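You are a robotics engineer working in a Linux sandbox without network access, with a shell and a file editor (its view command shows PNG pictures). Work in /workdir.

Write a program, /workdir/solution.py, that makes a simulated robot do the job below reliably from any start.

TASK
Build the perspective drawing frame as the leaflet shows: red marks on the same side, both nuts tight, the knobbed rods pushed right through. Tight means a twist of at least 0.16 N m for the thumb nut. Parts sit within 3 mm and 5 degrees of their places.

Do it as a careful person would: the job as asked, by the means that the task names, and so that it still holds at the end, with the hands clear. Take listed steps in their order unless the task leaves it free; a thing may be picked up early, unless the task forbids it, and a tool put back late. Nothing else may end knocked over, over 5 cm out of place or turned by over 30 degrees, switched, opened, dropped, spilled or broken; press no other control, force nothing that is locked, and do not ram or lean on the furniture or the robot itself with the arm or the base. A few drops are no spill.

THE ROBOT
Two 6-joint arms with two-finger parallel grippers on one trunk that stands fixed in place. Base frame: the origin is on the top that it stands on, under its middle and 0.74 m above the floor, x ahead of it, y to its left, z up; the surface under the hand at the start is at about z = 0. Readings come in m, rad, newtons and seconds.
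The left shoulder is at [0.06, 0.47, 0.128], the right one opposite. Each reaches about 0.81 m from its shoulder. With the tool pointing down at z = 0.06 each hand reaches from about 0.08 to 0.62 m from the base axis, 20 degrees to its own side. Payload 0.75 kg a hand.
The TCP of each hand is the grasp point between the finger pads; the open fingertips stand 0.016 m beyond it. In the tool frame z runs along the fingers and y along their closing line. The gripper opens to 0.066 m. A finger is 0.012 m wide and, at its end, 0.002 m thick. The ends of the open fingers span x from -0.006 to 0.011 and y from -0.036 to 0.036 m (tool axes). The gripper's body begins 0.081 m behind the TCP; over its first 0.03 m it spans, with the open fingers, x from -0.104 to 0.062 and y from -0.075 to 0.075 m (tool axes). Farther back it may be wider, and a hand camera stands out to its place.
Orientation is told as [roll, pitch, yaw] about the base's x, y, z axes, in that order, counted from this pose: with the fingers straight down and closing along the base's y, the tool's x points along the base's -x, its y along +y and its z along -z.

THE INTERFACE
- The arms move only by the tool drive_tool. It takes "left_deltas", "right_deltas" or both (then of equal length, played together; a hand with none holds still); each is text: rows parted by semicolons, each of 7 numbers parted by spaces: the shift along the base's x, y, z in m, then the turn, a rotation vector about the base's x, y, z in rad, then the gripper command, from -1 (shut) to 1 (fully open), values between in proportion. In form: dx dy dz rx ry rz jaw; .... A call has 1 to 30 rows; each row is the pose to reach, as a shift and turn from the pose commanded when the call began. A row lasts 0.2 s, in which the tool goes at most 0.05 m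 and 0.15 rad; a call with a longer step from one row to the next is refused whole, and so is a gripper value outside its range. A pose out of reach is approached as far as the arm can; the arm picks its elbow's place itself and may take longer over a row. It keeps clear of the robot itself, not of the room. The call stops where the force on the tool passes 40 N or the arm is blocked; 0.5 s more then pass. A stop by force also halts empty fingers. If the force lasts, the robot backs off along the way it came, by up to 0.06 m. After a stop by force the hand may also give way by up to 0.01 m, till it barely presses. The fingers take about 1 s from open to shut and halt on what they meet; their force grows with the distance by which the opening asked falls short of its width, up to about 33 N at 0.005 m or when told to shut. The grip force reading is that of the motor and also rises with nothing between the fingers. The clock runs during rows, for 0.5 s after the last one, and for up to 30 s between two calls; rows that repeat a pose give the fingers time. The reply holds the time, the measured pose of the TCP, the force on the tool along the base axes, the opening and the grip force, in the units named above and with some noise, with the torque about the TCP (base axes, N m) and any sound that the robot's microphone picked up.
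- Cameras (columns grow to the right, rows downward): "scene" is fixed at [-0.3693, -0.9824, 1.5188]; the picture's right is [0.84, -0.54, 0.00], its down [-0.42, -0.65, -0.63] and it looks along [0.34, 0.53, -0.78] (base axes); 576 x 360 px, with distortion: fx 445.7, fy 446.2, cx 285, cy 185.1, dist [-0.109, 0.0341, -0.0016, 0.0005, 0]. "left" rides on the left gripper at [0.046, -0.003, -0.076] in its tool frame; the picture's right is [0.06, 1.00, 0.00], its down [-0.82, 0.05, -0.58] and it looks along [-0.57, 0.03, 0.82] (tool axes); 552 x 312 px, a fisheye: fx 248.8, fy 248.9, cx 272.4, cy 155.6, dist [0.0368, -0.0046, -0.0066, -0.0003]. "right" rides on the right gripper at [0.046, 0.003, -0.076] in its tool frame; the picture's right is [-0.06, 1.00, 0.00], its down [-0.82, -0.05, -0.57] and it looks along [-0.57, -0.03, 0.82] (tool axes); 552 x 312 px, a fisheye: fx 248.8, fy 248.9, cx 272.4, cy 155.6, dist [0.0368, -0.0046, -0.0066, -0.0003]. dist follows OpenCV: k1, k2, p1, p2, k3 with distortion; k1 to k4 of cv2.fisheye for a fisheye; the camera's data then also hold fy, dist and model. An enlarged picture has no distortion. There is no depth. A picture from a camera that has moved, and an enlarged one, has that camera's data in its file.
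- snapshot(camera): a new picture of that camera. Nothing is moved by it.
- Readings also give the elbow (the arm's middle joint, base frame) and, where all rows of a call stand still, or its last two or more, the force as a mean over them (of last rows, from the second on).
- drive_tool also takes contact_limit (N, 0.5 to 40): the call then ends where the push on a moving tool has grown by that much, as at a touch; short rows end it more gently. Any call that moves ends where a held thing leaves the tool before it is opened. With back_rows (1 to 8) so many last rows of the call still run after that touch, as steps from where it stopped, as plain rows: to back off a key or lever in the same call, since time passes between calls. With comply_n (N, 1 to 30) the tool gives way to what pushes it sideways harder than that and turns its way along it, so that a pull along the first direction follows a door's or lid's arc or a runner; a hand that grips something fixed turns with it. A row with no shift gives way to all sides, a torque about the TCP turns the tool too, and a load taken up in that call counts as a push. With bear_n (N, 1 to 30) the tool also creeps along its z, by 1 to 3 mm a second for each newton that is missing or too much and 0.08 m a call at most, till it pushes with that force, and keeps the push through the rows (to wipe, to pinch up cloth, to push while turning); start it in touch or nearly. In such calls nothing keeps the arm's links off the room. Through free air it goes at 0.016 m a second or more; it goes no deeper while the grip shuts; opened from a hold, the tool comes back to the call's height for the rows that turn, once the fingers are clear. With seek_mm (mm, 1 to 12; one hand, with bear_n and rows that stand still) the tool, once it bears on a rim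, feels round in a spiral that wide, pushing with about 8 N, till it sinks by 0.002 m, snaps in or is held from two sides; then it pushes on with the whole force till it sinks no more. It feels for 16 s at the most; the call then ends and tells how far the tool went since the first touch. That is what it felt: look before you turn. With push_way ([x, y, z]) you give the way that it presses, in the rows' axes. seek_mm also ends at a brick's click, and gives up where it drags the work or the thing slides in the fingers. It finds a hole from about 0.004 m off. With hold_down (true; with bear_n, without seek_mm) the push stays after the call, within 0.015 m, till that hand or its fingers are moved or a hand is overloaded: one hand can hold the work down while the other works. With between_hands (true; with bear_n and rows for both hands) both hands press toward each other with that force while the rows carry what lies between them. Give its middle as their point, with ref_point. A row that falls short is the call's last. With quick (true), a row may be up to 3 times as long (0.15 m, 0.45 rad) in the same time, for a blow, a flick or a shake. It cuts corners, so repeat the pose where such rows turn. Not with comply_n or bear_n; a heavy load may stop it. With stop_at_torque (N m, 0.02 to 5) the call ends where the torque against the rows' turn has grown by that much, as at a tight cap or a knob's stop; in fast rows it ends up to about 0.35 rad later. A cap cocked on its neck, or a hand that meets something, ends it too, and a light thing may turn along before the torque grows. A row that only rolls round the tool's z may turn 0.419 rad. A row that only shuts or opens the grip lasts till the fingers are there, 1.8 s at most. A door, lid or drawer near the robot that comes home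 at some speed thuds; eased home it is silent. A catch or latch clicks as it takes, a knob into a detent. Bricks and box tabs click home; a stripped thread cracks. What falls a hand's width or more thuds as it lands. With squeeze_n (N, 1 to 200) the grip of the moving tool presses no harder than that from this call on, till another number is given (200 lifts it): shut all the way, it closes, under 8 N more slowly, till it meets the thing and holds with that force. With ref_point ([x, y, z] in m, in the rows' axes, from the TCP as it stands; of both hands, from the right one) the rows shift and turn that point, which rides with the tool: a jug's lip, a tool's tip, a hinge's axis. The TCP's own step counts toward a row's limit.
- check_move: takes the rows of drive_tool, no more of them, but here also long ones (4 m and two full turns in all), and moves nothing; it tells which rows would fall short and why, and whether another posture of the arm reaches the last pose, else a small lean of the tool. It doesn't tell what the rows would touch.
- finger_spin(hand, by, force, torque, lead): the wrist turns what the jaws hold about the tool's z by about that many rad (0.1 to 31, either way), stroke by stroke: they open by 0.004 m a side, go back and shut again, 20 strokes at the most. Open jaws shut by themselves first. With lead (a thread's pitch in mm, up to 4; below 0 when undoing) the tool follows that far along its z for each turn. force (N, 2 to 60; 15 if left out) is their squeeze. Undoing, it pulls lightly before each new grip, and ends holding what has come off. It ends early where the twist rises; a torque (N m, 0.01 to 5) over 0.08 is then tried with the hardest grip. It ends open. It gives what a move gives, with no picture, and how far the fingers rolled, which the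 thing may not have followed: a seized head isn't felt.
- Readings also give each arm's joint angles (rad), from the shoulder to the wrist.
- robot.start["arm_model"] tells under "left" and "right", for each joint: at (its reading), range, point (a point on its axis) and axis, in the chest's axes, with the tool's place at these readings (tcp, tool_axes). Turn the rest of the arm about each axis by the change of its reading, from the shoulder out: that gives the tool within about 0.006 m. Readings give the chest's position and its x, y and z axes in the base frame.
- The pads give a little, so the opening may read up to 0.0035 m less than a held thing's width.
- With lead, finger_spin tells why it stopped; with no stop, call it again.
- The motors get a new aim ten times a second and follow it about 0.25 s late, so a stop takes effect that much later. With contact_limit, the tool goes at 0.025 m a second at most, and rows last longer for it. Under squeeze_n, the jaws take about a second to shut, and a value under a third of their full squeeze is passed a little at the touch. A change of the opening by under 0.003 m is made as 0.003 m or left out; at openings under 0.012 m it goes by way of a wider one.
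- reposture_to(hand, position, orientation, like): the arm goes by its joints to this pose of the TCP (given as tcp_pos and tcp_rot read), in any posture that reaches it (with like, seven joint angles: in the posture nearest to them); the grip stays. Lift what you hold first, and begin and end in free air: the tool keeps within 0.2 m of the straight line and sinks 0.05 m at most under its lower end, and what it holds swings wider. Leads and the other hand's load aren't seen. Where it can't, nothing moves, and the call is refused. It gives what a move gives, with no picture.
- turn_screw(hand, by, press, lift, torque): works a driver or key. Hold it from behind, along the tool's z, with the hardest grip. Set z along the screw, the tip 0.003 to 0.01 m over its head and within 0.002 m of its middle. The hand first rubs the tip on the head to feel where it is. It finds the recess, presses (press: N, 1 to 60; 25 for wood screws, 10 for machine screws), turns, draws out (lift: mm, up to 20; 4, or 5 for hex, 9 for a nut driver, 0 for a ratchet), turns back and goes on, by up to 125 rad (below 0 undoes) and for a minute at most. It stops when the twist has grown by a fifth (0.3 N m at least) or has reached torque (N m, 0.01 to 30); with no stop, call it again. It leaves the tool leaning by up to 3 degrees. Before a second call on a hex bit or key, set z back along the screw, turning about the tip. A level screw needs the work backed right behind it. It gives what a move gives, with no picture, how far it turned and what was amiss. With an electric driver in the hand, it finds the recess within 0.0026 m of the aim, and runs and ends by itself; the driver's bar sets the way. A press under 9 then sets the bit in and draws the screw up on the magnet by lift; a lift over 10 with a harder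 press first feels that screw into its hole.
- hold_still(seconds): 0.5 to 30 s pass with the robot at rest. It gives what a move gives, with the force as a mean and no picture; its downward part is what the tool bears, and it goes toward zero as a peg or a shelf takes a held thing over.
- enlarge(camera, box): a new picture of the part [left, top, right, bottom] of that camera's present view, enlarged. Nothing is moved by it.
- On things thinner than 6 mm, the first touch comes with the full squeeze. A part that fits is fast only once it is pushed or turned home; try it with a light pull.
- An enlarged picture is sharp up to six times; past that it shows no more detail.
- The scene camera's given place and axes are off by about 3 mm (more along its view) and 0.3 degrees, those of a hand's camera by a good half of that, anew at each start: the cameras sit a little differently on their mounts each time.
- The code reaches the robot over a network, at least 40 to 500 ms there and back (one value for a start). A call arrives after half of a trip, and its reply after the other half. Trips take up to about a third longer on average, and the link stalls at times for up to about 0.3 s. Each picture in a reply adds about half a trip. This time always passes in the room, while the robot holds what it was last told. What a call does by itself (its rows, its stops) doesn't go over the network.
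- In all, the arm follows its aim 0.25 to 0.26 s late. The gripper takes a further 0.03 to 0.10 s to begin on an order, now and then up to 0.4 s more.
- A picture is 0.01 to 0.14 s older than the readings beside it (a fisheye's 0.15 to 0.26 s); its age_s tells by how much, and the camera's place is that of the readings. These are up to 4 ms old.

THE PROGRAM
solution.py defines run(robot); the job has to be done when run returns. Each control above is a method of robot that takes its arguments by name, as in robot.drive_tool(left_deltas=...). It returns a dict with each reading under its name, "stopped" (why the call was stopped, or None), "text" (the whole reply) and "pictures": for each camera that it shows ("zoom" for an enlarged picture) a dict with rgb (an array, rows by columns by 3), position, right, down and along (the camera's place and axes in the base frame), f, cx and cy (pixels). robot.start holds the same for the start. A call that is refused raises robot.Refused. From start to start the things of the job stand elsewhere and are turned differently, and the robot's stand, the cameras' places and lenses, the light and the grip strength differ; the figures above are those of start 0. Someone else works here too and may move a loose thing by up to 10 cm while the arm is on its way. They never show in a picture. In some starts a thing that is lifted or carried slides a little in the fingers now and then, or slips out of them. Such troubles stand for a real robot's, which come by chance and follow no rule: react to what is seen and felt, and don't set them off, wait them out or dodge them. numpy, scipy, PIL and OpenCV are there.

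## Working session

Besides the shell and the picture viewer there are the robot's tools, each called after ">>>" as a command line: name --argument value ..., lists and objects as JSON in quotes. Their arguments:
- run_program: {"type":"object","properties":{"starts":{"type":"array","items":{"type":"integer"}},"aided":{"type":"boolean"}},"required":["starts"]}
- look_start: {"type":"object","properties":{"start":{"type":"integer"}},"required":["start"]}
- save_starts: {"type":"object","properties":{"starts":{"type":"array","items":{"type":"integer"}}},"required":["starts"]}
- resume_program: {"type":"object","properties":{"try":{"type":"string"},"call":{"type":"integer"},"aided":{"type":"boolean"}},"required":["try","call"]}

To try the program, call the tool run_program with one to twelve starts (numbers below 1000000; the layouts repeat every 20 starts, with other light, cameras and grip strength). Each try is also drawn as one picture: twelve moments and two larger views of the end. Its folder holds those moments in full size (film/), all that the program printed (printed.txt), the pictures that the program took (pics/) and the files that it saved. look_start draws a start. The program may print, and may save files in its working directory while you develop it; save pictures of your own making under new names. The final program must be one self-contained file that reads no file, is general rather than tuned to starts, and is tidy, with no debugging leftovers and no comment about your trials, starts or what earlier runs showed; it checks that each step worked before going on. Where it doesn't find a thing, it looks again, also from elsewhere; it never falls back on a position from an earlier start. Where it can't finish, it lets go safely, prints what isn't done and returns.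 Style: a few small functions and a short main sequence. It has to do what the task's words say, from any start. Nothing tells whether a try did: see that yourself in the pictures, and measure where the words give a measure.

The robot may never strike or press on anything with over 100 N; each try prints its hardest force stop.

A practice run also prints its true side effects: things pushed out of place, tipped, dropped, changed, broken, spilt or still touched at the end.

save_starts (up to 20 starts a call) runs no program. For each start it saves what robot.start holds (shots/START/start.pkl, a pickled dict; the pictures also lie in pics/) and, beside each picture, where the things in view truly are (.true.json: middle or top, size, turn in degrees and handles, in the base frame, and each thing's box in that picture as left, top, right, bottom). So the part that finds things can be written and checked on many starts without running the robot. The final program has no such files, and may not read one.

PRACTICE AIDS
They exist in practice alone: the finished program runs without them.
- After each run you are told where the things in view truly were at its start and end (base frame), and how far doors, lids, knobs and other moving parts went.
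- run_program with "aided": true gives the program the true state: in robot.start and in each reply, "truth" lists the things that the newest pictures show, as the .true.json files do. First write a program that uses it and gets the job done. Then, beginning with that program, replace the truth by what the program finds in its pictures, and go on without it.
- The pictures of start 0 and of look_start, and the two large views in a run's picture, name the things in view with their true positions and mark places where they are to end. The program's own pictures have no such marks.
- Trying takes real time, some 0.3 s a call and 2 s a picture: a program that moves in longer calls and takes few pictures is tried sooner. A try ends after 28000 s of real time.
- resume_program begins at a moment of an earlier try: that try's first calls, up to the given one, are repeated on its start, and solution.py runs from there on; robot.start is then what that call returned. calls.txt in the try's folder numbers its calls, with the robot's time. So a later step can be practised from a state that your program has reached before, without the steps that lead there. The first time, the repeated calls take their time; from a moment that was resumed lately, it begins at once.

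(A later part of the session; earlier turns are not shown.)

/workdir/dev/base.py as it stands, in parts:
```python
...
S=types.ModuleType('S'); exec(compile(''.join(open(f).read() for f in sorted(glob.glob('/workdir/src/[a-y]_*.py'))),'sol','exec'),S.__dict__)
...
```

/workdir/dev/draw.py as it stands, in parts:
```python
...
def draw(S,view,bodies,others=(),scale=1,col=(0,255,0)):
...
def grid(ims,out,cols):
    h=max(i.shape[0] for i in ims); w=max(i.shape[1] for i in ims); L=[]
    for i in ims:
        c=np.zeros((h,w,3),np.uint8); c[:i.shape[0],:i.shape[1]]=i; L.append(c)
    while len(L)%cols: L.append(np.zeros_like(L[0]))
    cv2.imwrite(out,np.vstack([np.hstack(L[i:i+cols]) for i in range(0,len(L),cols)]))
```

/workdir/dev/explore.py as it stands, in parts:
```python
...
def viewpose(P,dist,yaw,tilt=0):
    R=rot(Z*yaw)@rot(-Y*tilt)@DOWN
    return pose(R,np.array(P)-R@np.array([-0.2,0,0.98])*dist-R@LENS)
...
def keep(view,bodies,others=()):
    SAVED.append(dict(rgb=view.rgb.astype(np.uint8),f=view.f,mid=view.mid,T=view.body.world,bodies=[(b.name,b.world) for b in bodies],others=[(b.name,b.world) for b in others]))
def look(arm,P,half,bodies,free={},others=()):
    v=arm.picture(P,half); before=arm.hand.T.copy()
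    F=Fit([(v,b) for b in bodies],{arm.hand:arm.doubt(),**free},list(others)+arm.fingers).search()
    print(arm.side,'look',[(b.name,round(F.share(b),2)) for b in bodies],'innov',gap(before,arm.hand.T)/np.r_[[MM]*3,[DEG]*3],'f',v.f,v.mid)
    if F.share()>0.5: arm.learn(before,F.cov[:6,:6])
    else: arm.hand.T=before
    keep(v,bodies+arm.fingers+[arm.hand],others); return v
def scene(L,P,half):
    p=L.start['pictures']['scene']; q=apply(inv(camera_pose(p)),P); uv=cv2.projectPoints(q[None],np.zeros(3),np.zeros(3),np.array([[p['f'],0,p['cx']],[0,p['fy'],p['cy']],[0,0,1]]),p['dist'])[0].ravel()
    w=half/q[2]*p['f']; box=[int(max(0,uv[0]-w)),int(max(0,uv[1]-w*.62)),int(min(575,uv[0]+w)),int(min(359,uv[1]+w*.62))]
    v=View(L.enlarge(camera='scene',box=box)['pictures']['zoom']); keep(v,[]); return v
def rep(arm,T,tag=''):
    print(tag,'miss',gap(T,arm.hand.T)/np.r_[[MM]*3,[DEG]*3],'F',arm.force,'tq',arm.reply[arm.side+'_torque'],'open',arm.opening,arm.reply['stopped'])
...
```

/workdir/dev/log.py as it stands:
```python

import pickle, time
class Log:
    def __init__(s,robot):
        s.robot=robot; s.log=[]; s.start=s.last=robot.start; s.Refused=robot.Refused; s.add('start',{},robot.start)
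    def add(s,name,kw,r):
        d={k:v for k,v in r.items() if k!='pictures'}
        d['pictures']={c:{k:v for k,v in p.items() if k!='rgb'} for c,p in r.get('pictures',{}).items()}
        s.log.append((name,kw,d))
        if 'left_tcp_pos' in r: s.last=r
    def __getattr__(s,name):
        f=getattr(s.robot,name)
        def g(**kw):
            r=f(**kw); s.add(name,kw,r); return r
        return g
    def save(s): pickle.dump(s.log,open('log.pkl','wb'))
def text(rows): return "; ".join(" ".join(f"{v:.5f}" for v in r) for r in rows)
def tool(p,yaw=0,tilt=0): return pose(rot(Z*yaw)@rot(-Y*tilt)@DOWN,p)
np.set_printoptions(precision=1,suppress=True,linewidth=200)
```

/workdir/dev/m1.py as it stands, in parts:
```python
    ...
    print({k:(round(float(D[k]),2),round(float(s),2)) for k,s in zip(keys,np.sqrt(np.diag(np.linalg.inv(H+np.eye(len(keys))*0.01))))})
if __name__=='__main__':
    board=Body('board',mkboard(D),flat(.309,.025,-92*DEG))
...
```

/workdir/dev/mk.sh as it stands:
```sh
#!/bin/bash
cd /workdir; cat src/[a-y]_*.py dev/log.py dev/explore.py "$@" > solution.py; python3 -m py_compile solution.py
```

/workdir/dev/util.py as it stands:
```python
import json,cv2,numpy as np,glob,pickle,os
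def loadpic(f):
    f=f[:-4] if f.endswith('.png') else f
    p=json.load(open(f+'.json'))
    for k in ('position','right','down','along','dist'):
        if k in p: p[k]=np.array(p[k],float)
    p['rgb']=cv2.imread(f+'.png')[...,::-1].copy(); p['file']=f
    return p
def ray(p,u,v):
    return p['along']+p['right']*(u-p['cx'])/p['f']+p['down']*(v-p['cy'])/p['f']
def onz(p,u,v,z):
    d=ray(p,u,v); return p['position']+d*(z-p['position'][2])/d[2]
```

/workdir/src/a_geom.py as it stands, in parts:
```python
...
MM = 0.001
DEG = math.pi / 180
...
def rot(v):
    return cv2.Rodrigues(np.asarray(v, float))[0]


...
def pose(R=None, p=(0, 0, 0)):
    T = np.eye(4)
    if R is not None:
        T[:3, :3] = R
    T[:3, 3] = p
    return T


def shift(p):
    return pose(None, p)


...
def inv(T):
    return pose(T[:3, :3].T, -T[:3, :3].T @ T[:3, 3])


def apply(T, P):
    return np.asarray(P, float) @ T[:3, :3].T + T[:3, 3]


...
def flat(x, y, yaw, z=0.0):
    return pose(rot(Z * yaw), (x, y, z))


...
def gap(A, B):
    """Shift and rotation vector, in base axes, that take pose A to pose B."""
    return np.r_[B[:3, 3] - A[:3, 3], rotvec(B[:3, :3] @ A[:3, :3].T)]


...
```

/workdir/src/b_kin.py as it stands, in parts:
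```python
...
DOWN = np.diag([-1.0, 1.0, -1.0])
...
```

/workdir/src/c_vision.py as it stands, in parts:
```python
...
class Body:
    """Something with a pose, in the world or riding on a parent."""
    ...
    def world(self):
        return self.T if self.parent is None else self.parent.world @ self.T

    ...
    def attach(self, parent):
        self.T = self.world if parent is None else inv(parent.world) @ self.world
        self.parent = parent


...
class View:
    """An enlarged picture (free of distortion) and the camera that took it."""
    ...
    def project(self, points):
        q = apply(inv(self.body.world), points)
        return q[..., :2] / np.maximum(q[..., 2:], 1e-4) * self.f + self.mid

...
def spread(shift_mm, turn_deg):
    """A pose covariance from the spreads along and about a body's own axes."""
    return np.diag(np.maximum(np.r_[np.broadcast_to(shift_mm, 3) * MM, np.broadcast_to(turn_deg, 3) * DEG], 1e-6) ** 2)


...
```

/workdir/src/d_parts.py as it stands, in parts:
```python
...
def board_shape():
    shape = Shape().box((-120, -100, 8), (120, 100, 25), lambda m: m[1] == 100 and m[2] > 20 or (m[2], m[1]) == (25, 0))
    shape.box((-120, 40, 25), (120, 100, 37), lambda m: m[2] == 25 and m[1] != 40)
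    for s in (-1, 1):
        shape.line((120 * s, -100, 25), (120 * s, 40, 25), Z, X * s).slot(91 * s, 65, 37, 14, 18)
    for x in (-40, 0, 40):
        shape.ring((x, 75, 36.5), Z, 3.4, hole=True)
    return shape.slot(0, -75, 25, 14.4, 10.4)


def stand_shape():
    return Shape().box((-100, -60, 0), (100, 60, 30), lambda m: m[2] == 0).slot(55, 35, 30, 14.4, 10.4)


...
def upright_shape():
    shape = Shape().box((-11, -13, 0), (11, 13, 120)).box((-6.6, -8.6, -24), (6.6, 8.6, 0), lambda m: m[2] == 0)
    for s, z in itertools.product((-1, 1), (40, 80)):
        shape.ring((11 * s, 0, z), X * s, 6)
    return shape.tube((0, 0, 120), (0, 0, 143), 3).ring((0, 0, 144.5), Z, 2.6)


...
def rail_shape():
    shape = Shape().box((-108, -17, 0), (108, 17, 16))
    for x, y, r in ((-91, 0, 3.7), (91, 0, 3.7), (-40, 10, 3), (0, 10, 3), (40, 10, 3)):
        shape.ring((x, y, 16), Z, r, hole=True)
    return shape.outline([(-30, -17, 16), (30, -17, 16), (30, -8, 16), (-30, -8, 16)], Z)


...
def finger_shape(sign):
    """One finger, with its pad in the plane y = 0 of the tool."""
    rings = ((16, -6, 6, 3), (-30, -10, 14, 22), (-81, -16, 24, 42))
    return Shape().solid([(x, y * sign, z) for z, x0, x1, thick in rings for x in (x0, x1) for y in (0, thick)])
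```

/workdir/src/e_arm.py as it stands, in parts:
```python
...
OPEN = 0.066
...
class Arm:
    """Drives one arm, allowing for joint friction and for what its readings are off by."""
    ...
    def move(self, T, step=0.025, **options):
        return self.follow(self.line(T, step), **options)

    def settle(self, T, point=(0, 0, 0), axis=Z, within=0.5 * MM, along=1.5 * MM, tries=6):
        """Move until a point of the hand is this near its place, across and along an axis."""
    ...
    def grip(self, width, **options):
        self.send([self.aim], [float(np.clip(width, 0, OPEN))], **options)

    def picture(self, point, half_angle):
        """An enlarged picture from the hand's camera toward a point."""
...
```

>>> run_program --starts '[1]' --aided true

```text
start 1: the program ran to its end; ended at 68 s after 57 calls; force stops 0; side effects: none; picture: runs/007_start1/film.png
truly, at the start (base frame, m): weighted base board middle [0.309, 0.025, 0.019], turned -92.0 degrees; drilled upright middle [0.291, 0.362, 0.09], turned -106.0 degrees; drilled upright middle [0.273, 0.299, 0.09], turned -106.0 degrees; plain grid rod middle [0.222, 0.384, 0.085], turned -106.0 degrees; plain grid rod middle [0.21, 0.341, 0.085], turned -106.0 degrees; plain grid rod middle [0.198, 0.297, 0.085], turned -106.0 degrees; sight post middle [0.371, 0.189, 0.031], turned 121.0 degrees; peep sight middle [0.187, 0.25, 0.043], turned -106.0 degrees; knobbed grid rod middle [0.221, -0.251, 0.02], turned 164.0 degrees; knobbed grid rod middle [0.269, -0.264, 0.02], turned 164.0 degrees; head rail middle [0.132, -0.128, 0.008], turned -95.0 degrees; thumb nut middle [0.346, -0.181, 0.009], turned 34.0 degrees; thumb nut middle [0.368, -0.232, 0.009], turned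 -156.0 degrees; notched rest middle [0.246, -0.254, 0.012], turned -106.0 degrees; drilled stand middle [0.238, 0.304, 0.015], turned -106.0 degrees; leaflet middle [0.583, 0.017, 0.133], turned -90.0 degrees
truly, at the end (base frame, m): weighted base board middle [0.281, 0.002, 0.019], turned -80.0 degrees; drilled upright middle [0.291, 0.362, 0.09], turned -106.0 degrees; drilled upright middle [0.273, 0.299, 0.09], turned -106.0 degrees; plain grid rod middle [0.222, 0.384, 0.085], turned -106.0 degrees; plain grid rod middle [0.21, 0.341, 0.085], turned -106.0 degrees; plain grid rod middle [0.198, 0.297, 0.085], turned -106.0 degrees; sight post middle [0.371, 0.189, 0.031], turned 121.0 degrees; peep sight middle [0.187, 0.25, 0.043], turned -106.0 degrees; knobbed grid rod middle [0.221, -0.251, 0.02], turned 164.0 degrees; knobbed grid rod middle [0.269, -0.264, 0.02], turned 164.0 degrees; head rail middle [0.132, -0.128, 0.008], turned -95.0 degrees; thumb nut middle [0.346, -0.181, 0.009], turned 34.0 degrees; thumb nut middle [0.368, -0.232, 0.009], turned -156.0 degrees; leaflet middle [0.583, 0.017, 0.133], turned -90.0 degrees; drilled stand middle [0.238, 0.304, 0.015], turned -106.0 degrees; notched rest middle [0.246, -0.254, 0.012], turned -106.0 degrees
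left_torque: [-0.01, 0.01, 0.05]
left_opening: 0.0659
left_grasp_force: 0.0
left_joint angles: [0.724, -0.337, 0.0, 1.731, 0.016, 1.745, 0.023]
left_elbow: [0.0279, 0.4978, 0.431]
right_tcp_pos: [0.3732, -0.0281, 0.0412]
right_tcp_rot: [-0.047, -0.02, 1.536]
right_force: [0.8, -2.1, 3.4]
right_mean force: [0.12, -1.84, 4.4]
right_torque: [0.22, 0.22, 0.22]
right_opening: 0.0599
right_grasp_force: 27.8
right_joint angles: [0.965, 0.721, 0.0, 1.098, -0.031, 1.283, -0.564]
right_elbow: [0.1977, -0.2708, 0.3142]
right joints allow a turn about the tool's z of: [3.491, -2.443]
chest position: [0.0, 0.0, 0.128]
chest axes: [[1.0, 0.0, 0.0], [0.0, 1.0, 0.0], [0.0, 0.0, 1.0]]
drag miss [ 0.7 -1.4  1.2  0.5 -0.5 -0.3] F [12.7 11.3  6.1] tq [-0.12, 1.08, 0.56] open 0.0599 None
drag miss [-0.8 -3.1  1.7  0.8 -1.2 -1.2] F [16.4 11.8  4.3] tq [0.06, 0.93, 0.51] open 0.0602 None
drag miss [-5.  -6.7  1.8  0.7 -1.4 -2.2] F [15.4 12.9  4.4] tq [-0.05, 0.62, 0.14] open 0.0602 None
drag miss [-8.8 -9.7  2.2  0.6 -1.7 -3.1] F [18.2 11.3  3.9] tq [-0.01, 0.77, 0.04] open 0.0602 None
drag miss [-13.6 -13.1   2.1   0.4  -1.9  -4.2] F [20.  11.5  4.4] tq [-0.08, 0.74, -0.06] open 0.0602 None
drag miss [-17.6 -15.8   2.1   0.2  -2.1  -4.8] F [20.7 10.   3.3] tq [0.0, 0.59, -0.3] open 0.0605 None
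drag miss [-22.6 -18.3   2.5   0.1  -2.3  -5.5] F [22.3  8.1  3.8] tq [-0.03, 0.68, -0.38] open 0.0605 None
right look [('board', np.float64(0.82))] innov [ 0.   0.1  0.3 -0.  -0.1  0. ] f 331.9 [380.5 215.5]
[295.3  18.3  -0. ] -98.98255124018463
turn miss [-0.8 -2.5  0.1 -0.4  0.1  3.7] F [14.2 -1.   5.8] tq [0.23, -0.14, -1.01] open 0.0616 None
turn miss [-1.2 -4.1  0.3 -0.8  0.5  7.8] F [ 9.2 -6.4  3.5] tq [0.15, -0.26, -1.18] open 0.0629 None
turn miss [-1.3 -4.1  0.  -1.1  1.3 12. ] F [  5.9 -11.2   3.2] tq [0.14, -0.11, -1.47] open 0.0648 None
turn miss [-1.3 -3.8  0.2 -1.1  1.8 15.1] F [ -1.3 -16.6   5.1] tq [0.4, -0.99, -2.31] open 0.0662 None
turn miss [ 1.5  1.1  0.6  0.   2.6 19.1] F [ 1.7 -9.4  3. ] tq [0.31, -0.69, -2.41] open 0.0664 None
turn miss [ 4.   5.9  0.4  0.7  2.7 23.1] F [ 3.9 -2.   2. ] tq [-0.13, 0.12, -2.7] open 0.0664 None
turn miss [ 5.5 10.4  0.2  1.2  2.6 27.5] F [ 5.3 -1.1  3.2] tq [-0.37, 0.6, -2.97] open 0.0664 None
turn miss [ 6.5 14.3 -0.   1.6  2.5 32.2] F [ 3.2 -1.3  2.3] tq [0.04, -0.23, -3.08] open 0.0664 None
right look [('board', np.float64(0.08))] innov [ 0.  -0.1 -0.  -0.   0.  -0. ] f 341.1 [198.5 365.8]
[307.2  73.   -0. ] -86.32791635388867
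```

```bash
cd /workdir; head -42 runs/007*/printed.txt | cut -c1-200
```

```text
 miss [ 1.3 -0.2 -4.6 -0.5  0.9 -0.1] F [-3.5 -8.6 -3.6] tq [0.05, -0.03, -0.04] open 0.0659 None
right look [('board', np.float64(0.99))] innov [  4.9 -11.1   2.4  -1.5   2.6   0.5] f 392.6 [274.3 465. ]
 miss [ 0.4 -1.  -2.2 -0.6  1.2  0.2] F [-5.2 -8.5 -2.4] tq [0.07, 0.0, -0.03] open 0.0659 None
right look [('board', np.float64(1.0))] innov [ 1.1  0.2 -0.6 -0.1 -0.1 -0. ] f 394.4 [283.2 466.3]
 miss [-1.5 -2.7 -2.4  0.2  0.1  0.6] F [ 4.6  6.2 -0.9] tq [-0.06, 0.08, 0.04] open 0.0 None
right look [('board', np.float64(0.44))] innov [-0.4 -2.1 -1.  -0.2 -0.1  0.3] f 394.4 [275.5 367.2]
False
 miss [ 0.6 -1.4  3.3 -0.1 -0.3  0.1] F [-1.3 -3.7 -0.7] tq [0.03, 0.05, 0.02] open 0.0 None
z 58.394662315787066 F [-2.  -2.6  0.2] None
z 55.83260656720969 F [-1.6 -1.   1.1] None
z 53.48048460168336 F [1.3 1.3 1.3] None
z 49.4540186684539 F [0.5 0.5 1.8] None
z 44.521977727669274 F [-0.5 -0.3  2.1] None
z 44.01942192016835 F [ 0.7  2.  10.5] None
z 43.97204057931552 F [-0.4 -0.5 15.3] None
z 44.03670351574955 F [-1.6 -2.7 17.3] None
z 44.261597994432286 F [-2.2 -3.2 19.9] None
z 44.305392418935064 F [-1.7 -4.  24.6] None
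z 44.36193821499523 F [-2.5 -4.  29.5] None
z 44.22257847479716 F [-2.7 -7.2 31.6] None
right look [('board', np.float64(0.89))] innov [-0.5 -0.4 -0.1 -0.1 -0.   0.2] f 441.6 [278.3 409.3]
True
 miss [-0.5  0.2 -0.4  0.2  0.3  0. ] F [-1.  -1.7  1.2] tq [0.08, -0.02, 0.01] open 0.0659 None
 miss [-0.9 -0.6  1.  -0.1  0.2 -0.1] F [-0.8 -0.9  5.7] tq [0.05, 0.23, 0.05] open 0.0659 None
gripped miss [ 0.8 -1.4  0.8 -0.   0.  -0.2] F [ 0.8 -2.1  3.4] tq [0.22, 0.22, 0.22] open 0.0599 None
time: 46.0
left_tcp_pos: [0.2474, 0.3004, 0.2837]
left_tcp_rot: [-0.016, -0.002, -0.703]
left_force: [1.7, 0.2, 0.5]
left_mean force: [0.76, -0.56, 0.02]
left_torque: [-0.01, 0.01, 0.05]
left_opening: 0.0659
left_grasp_force: 0.0
left_joint angles: [0.724, -0.337, 0.0, 1.731, 0.016, 1.745, 0.023]
left_elbow: [0.0279, 0.4978, 0.431]
right_tcp_pos: [0.3732, -0.0281, 0.0412]
right_tcp_rot: [-0.047, -0.02, 1.536]
right_force: [0.8, -2.1, 3.4]
right_mean force: [0.12, -1.84, 4.4]
right_torque: [0.22, 0.22, 0.22]
right_opening: 0.0599
right_grasp_force: 27.8
```

```bash
cd /workdir; cat > dev/views.py <<'E'
from base import *
def mkview(d):
    T=d['T']; return View(dict(rgb=d['rgb'],f=d['f'],cx=d['mid'][0],cy=d['mid'][1],position=T[:3,3],right=T[:3,0],down=T[:3,1],along=T[:3,2]))
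def bodies_of(lst):
    out=[]; k=-1
    for n,T in lst:
        w=n.split()[0]
        if n=='finger': sh=finger_shape(k); k=-k
        elif w+'_shape' in S.__dict__: sh=S.__dict__[w+'_shape']()
        else: sh=None
        out.append(Body(n,sh,T))
    return out
def load(run): return pickle.load(open(glob.glob(f'/workdir/runs/{int(run):03d}*')[0]+'/views.pkl','rb'))
def render(d,scale=1):
    v=mkview(d); bs=[b for b in bodies_of(d['bodies']) if b.shape]; ot=[b for b in bodies_of(d['others']) if b.shape]
    im=draw(S,v,[b for b in bs if b.name!='finger'],bs+ot,scale)
    for b in bs:
        if b.name=='finger':
            for P in b.shape.corners:
                px=(v.project(apply(b.world,P))*scale).astype(np.int32); cv2.polylines(im,[cv2.convexHull(px)],True,(255,200,0),1)
    return im
if __name__=='__main__':
    V=load(sys.argv[1]); scale=float(sys.argv[2]); cols=int(sys.argv[3]); idx=[int(k) for k in sys.argv[4:]] or range(len(V)); ims=[]
    for k in idx:
        im=render(V[k],scale); cv2.putText(im,str(k%len(V))+' '+V[k].get('tag',''),(3,14),0,0.5,(0,255,255),1); ims.append(im)
    grid(ims,'/workdir/v/a.png',cols); print(len(V))
E
python3 dev/views.py 7 0.9 4 2 3 4 5 6 7 8 9
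```

```text
10
```

View /workdir/v/a.png

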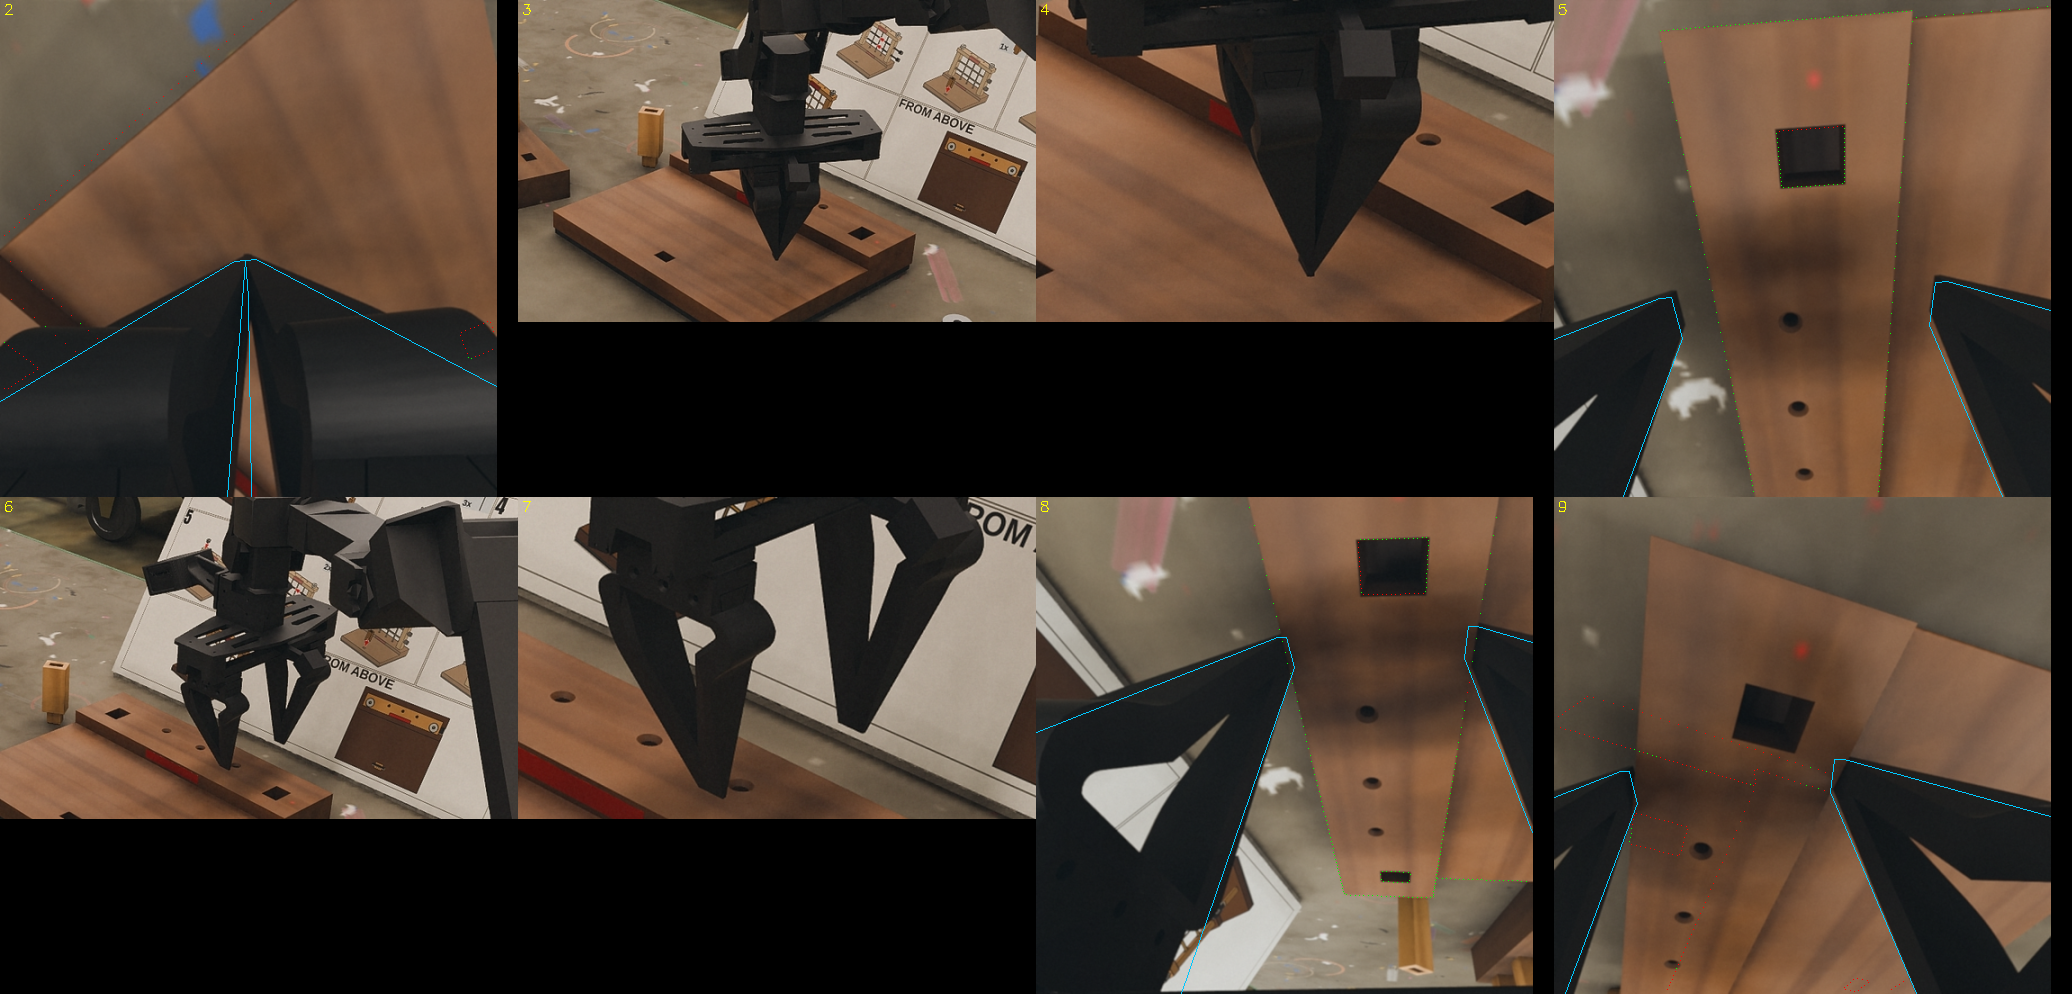

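```bash
cd /workdir; sed -i 's/shape.ring((x, 75, 36.5), Z, 3.4, hole=True)/shape.ring((x, 75, 37), Z, 4.2, hole=True)/' src/d_parts.py; cat >> dev/explore.py <<'E'
def qpick(arm,part,G,width,ctx=(),up=0.05,free=None,others=()):
    free=spread((8,8,0.5),(0.5,0.5,4)) if free is None else free
    arm.jaw=min(OPEN,width+0.024)
    for h in (up+0.05,up):
        T=shift(Z*h)@part.T@G; arm.move(T); look(arm,(part.T@G)[:3,3]-Z*0.02,0.55,[part,*ctx],{part:free,**{c:spread((8,8,0),(0,0,3)) for c in ctx if c.name!='board'}},others)
    T=part.T@G; arm.move(shift(Z*0.02)@T); arm.move(T,step=0.01); arm.settle(T,within=MM,tries=3); rep(arm,T,'at'); arm.grip(0); rep(arm,T,'grip')
    part.attach(arm.hand)
E
cat > dev/x2.py <<'E'
def main(L):
    a,b=Arm(L,'left'),Arm(L,'right')
    board=Body('board',board_shape(),flat(.309,.025,-92*DEG))
    stand=Body('stand',stand_shape(),flat(.238,.304,-106*DEG))
    b.move(tool([0.25,-0.3,0.28],0.7))
    P=[0.309,0.05,0.03]; a.move(viewpose(P,0.33,-0.9,0.2)); look(a,P,0.55,[board])
    P=[0.238,0.304,0.05]; a.move(viewpose(P,0.32,-0.9,0.0)); look(a,P,0.55,[stand],{stand:spread((8,8,0),(0,0,3))})
    up=Body('upright',upright_shape(),stand.T@shift((-0.005,0.035,0.03)))
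    G=pose(rot(Z*math.pi/2)@DOWN,(0,0,0.095))
    qpick(a,up,G,0.022,[stand],0.06,spread((2,2,0.3),(1,1,1)))
    T0=a.hand.T.copy()
    a.move(shift(Z*0.05)@T0,step=0.01); rep(a,shift(Z*0.05)@T0,'lift'); look(a,up.world[:3,3],0.3,[up],{up:spread(2,2)},[stand]); print(up.T)
    a.move(shift(Z*0.17)@T0)
    a.move(tool([0.3,0.1,0.3],-1.0,0.5)); a.move(tool([0.25,0.0,0.28],-1.6,1.3)); scene(L,up.world[:3,3],0.045); scene(L,apply(up.world,Z*0.06),0.12)
    P=apply(up.world,-Z*0.02)
    b.move(viewpose(P,0.16,1.0,1.0)); v=b.picture(P,0.22); keep(v,[up])
    b.move(tool([0.25,-0.3,0.28],0.7))
    a.move(tool([0.3,0.1,0.3],-1.0,0.5)); a.move(tool([0.25,0.0,0.28],-0.3,0.0));  scene(L,up.world[:3,3],0.045)
    # try the near socket
    goal=board.T@shift((-0.091,0.065,0.037))
    T=shift(Z*0.06)@goal@inv(up.T); a.move(shift(Z*0.1)@T); a.move(T)
    look(a,goal[:3,3],0.45,[up,board],{up:spread(2,2)},[up]); 
    for hgt in (0.035,0.027):
        T=shift(Z*hgt)@goal@inv(up.T); a.move(T,step=0.01); print(a.settle(T,apply(up.T,-Z*0.024))); look(a,goal[:3,3],0.3,[up,board],{up:spread(1,1)},[up]); print(gap(shift(Z*hgt)@goal,up.world)*1e3)
    T=shift(Z*0.026)@goal@inv(up.T); print(a.settle(T,apply(up.T,-Z*0.024),within=0.3*MM)); scene(L,goal[:3,3],0.035)
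    for hgt in (0.022,0.018,0.012,0.006,0,-0.005):
        T=shift(Z*hgt)@goal@inv(up.T); a.move(T,free=False); print(hgt,gap(goal,up.world)*1e3,a.force)
        if up.world[2,3]-goal[2,3]>hgt+0.008: break
    scene(L,goal[:3,3],0.035)
    a.grip(0.045); a.move(shift(Z*0.12)@a.hand.T); a.move(tool([0.25,0.3,0.28],-0.7))
    # rail
    P=[0.309,0.0,0.03]; b.move(viewpose(P,0.33,0.9,0.2)); look(b,P,0.55,[board])
    rail=Body('rail',rail_shape(),flat(.132,-.128,-95*DEG))
    qpick(b,rail,pose(rot(Z*math.pi)@DOWN,(0.066,0,0.021)),0.034)
    b.move(shift(Z*0.05)@b.hand.T); look(b,rail.world[:3,3],0.6,[rail],{rail:spread(3,3)}); print(rail.T)
    b.move(tool([0.2,-0.2,0.25],1.4)); b.move(tool([0.25,-0.05,0.33],1.4,1.45)); look(b,rail.world[:3,3],0.6,[rail],{rail:spread(3,3)}); print(rail.T)
    P=rail.world[:3,3]
    for d,yaw,tilt in ((0.24,-1.6,1.1),(0.16,-1.3,1.2)):
        a.jaw=OPEN; a.move(viewpose(P,d,yaw,tilt)); v=a.picture(P,0.5); keep(v,[rail]); v=a.picture(P,0.2); keep(v,[rail])
E
dev/mk.sh dev/x2.py
```

```text
(no output)
```

>>> run_program --starts '[1]' --aided true

```text
start 1: the program crashed; ended at 42 s after 23 calls; force stops 0; side effects: df upright1 is still touched; picture: runs/008_start1/film.png
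truly, at the start (base frame, m): weighted base board middle [0.309, 0.025, 0.019], turned -92.0 degrees; drilled upright middle [0.291, 0.362, 0.09], turned -106.0 degrees; drilled upright middle [0.273, 0.299, 0.09], turned -106.0 degrees; plain grid rod middle [0.222, 0.384, 0.085], turned -106.0 degrees; plain grid rod middle [0.21, 0.341, 0.085], turned -106.0 degrees; plain grid rod middle [0.198, 0.297, 0.085], turned -106.0 degrees; sight post middle [0.371, 0.189, 0.031], turned 121.0 degrees; peep sight middle [0.187, 0.25, 0.043], turned -106.0 degrees; knobbed grid rod middle [0.221, -0.251, 0.02], turned 164.0 degrees; knobbed grid rod middle [0.269, -0.264, 0.02], turned 164.0 degrees; head rail middle [0.132, -0.128, 0.008], turned -95.0 degrees; thumb nut middle [0.346, -0.181, 0.009], turned 34.0 degrees; thumb nut middle [0.368, -0.232, 0.009], turned -156.0 degrees; notched rest middle [0.246, -0.254, 0.012], turned -106.0 degrees; drilled stand middle [0.238, 0.304, 0.015], turned -106.0 degrees; leaflet middle [0.583, 0.017, 0.133], turned -90.0 degrees
truly, at the end (base frame, m): weighted base board middle [0.309, 0.025, 0.019], turned -92.0 degrees; drilled upright middle [0.291, 0.362, 0.09], turned -106.0 degrees; drilled upright middle [0.306, 0.082, 0.27], turned -148.0 degrees; plain grid rod middle [0.222, 0.384, 0.085], turned -106.0 degrees; plain grid rod middle [0.21, 0.341, 0.085], turned -106.0 degrees; plain grid rod middle [0.198, 0.297, 0.085], turned -106.0 degrees; sight post middle [0.371, 0.189, 0.031], turned 121.0 degrees; peep sight middle [0.187, 0.25, 0.043], turned -106.0 degrees; knobbed grid rod middle [0.221, -0.251, 0.02], turned 164.0 degrees; knobbed grid rod middle [0.269, -0.264, 0.02], turned 164.0 degrees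; head rail middle [0.132, -0.128, 0.008], turned -95.0 degrees; thumb nut middle [0.346, -0.181, 0.009], turned 34.0 degrees; thumb nut middle [0.368, -0.232, 0.009], turned -156.0 degrees; notched rest middle [0.246, -0.254, 0.012], turned -106.0 degrees; drilled stand middle [0.238, 0.304, 0.015], turned -106.0 degrees; leaflet middle [0.583, 0.017, 0.133], turned -90.0 degrees
left look [('board', np.float64(0.98))] innov [ 4.5  0.6 -2.2  1.6 -1.1  1. ] f 394.4 [275.5 469.6]
left look [('stand', np.float64(0.85))] innov [-0.1 -0.3 -2.1  0.1  0.1  0. ] f 394.4 [270.5 475.1]
left look [('upright', np.float64(0.94)), ('stand', np.float64(0.78))] innov [-0.2 -0.1  0.3  0.   0.1 -0. ] f 392.6 [281.9 455. ]
left look [('upright', np.float64(0.92)), ('stand', np.float64(0.78))] innov [ 0.1 -0.1  0.   0.   0.  -0. ] f 392.6 [279.4 432.6]
at miss [-0.5  0.7 -0.1  0.1  0.1  0.1] F [0.6 0.3 2. ] tq [0.07, 0.07, -0.06] open 0.0459 None
grip miss [-0.2  0.6 -1.1  0.1  0.1  0.1] F [ 1.7 -0.4  7. ] tq [0.14, 0.13, -0.05] open 0.0216 None
lift miss [ 0.4  0.   2.2 -0.3 -0.5  0.1] F [ 0.5  0.3 -3.6] tq [-0.03, -0.05, -0.01] open 0.0216 None
solution.py:490: RuntimeWarning: divide by zero encountered in divide
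  jitter = rng.normal(size=draws.shape) * np.minimum(0.45 * blur / gain, 0.6) * np.clip(gain / 2, 0, 1)
left look [('upright', np.float64(0.97))] innov [0. 0. 0. 0. 0. 0.] f 785.7 [279.4 587.1]
[[ 0.  -1.   0.  -0. ]
 [-1.  -0.   0.  -0. ]
 [-0.  -0.  -1.   0.1]
 [ 0.   0.   0.   1. ]]
Traceback (most recent call last):
  File "solution.py", line 783, in run
    try: main(L)
         ~~~~^^^
  File "solution.py", line 810, in main
    a.move(tool([0.3,0.1,0.3],-1.0,0.5)); a.move(tool([0.25,0.0,0.28],-0.3,0.0));  scene(L,up.world[:3,3],0.045)
                                          ~~~~~~^^^^^^^^^^^^^^^^^^^^^^^^^^^^^^^^
  File "solution.py", line 709, in move
    return self.follow(self.line(T, step), **options)
                       ~~~~~~~~~^^^^^^^^^
  File "solution.py", line 706, in line
    return [self.joints_for(moved(self.hand.T, d * s)) for s in shares]
            ~~~~~~~~~~~~~~~^^^^^^^^^^^^^^^^^^^^^^^^^^^
  File "solution.py", line 642, in joints_for
    raise Trouble(f"a pose is out of the {self.side} arm's reach")
<run_path>.Trouble: a pose is out of the left arm's reach
```

```bash
cd /workdir; head -42 runs/008*/printed.txt | cut -c1-200; python3 dev/views.py 8 0.8 4
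```

```text
left look [('board', np.float64(0.98))] innov [ 4.5  0.6 -2.2  1.6 -1.1  1. ] f 394.4 [275.5 469.6]
left look [('stand', np.float64(0.85))] innov [-0.1 -0.3 -2.1  0.1  0.1  0. ] f 394.4 [270.5 475.1]
left look [('upright', np.float64(0.94)), ('stand', np.float64(0.78))] innov [-0.2 -0.1  0.3  0.   0.1 -0. ] f 392.6 [281.9 455. ]
left look [('upright', np.float64(0.92)), ('stand', np.float64(0.78))] innov [ 0.1 -0.1  0.   0.   0.  -0. ] f 392.6 [279.4 432.6]
at miss [-0.5  0.7 -0.1  0.1  0.1  0.1] F [0.6 0.3 2. ] tq [0.07, 0.07, -0.06] open 0.0459 None
grip miss [-0.2  0.6 -1.1  0.1  0.1  0.1] F [ 1.7 -0.4  7. ] tq [0.14, 0.13, -0.05] open 0.0216 None
lift miss [ 0.4  0.   2.2 -0.3 -0.5  0.1] F [ 0.5  0.3 -3.6] tq [-0.03, -0.05, -0.01] open 0.0216 None
solution.py:490: RuntimeWarning: divide by zero encountered in divide
  jitter = rng.normal(size=draws.shape) * np.minimum(0.45 * blur / gain, 0.6) * np.clip(gain / 2, 0, 1)
left look [('upright', np.float64(0.97))] innov [0. 0. 0. 0. 0. 0.] f 785.7 [279.4 587.1]
[[ 0.  -1.   0.  -0. ]
 [-1.  -0.   0.  -0. ]
 [-0.  -0.  -1.   0.1]
 [ 0.   0.   0.   1. ]]
Traceback (most recent call last):
  File "solution.py", line 783, in run
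    try: main(L)
         ~~~~^^^
  File "solution.py", line 810, in main
    a.move(tool([0.3,0.1,0.3],-1.0,0.5)); a.move(tool([0.25,0.0,0.28],-0.3,0.0));  scene(L,up.world[:3,3],0.045)
                                          ~~~~~~^^^^^^^^^^^^^^^^^^^^^^^^^^^^^^^^
  File "solution.py", line 709, in move
    return self.follow(self.line(T, step), **options)
                       ~~~~~~~~~^^^^^^^^^
  File "solution.py", line 706, in line
    return [self.joints_for(moved(self.hand.T, d * s)) for s in shares]
            ~~~~~~~~~~~~~~~^^^^^^^^^^^^^^^^^^^^^^^^^^^
  File "solution.py", line 642, in joints_for
    raise Trouble(f"a pose is out of the {self.side} arm's reach")
<run_path>.Trouble: a pose is out of the left arm's reach
8
```

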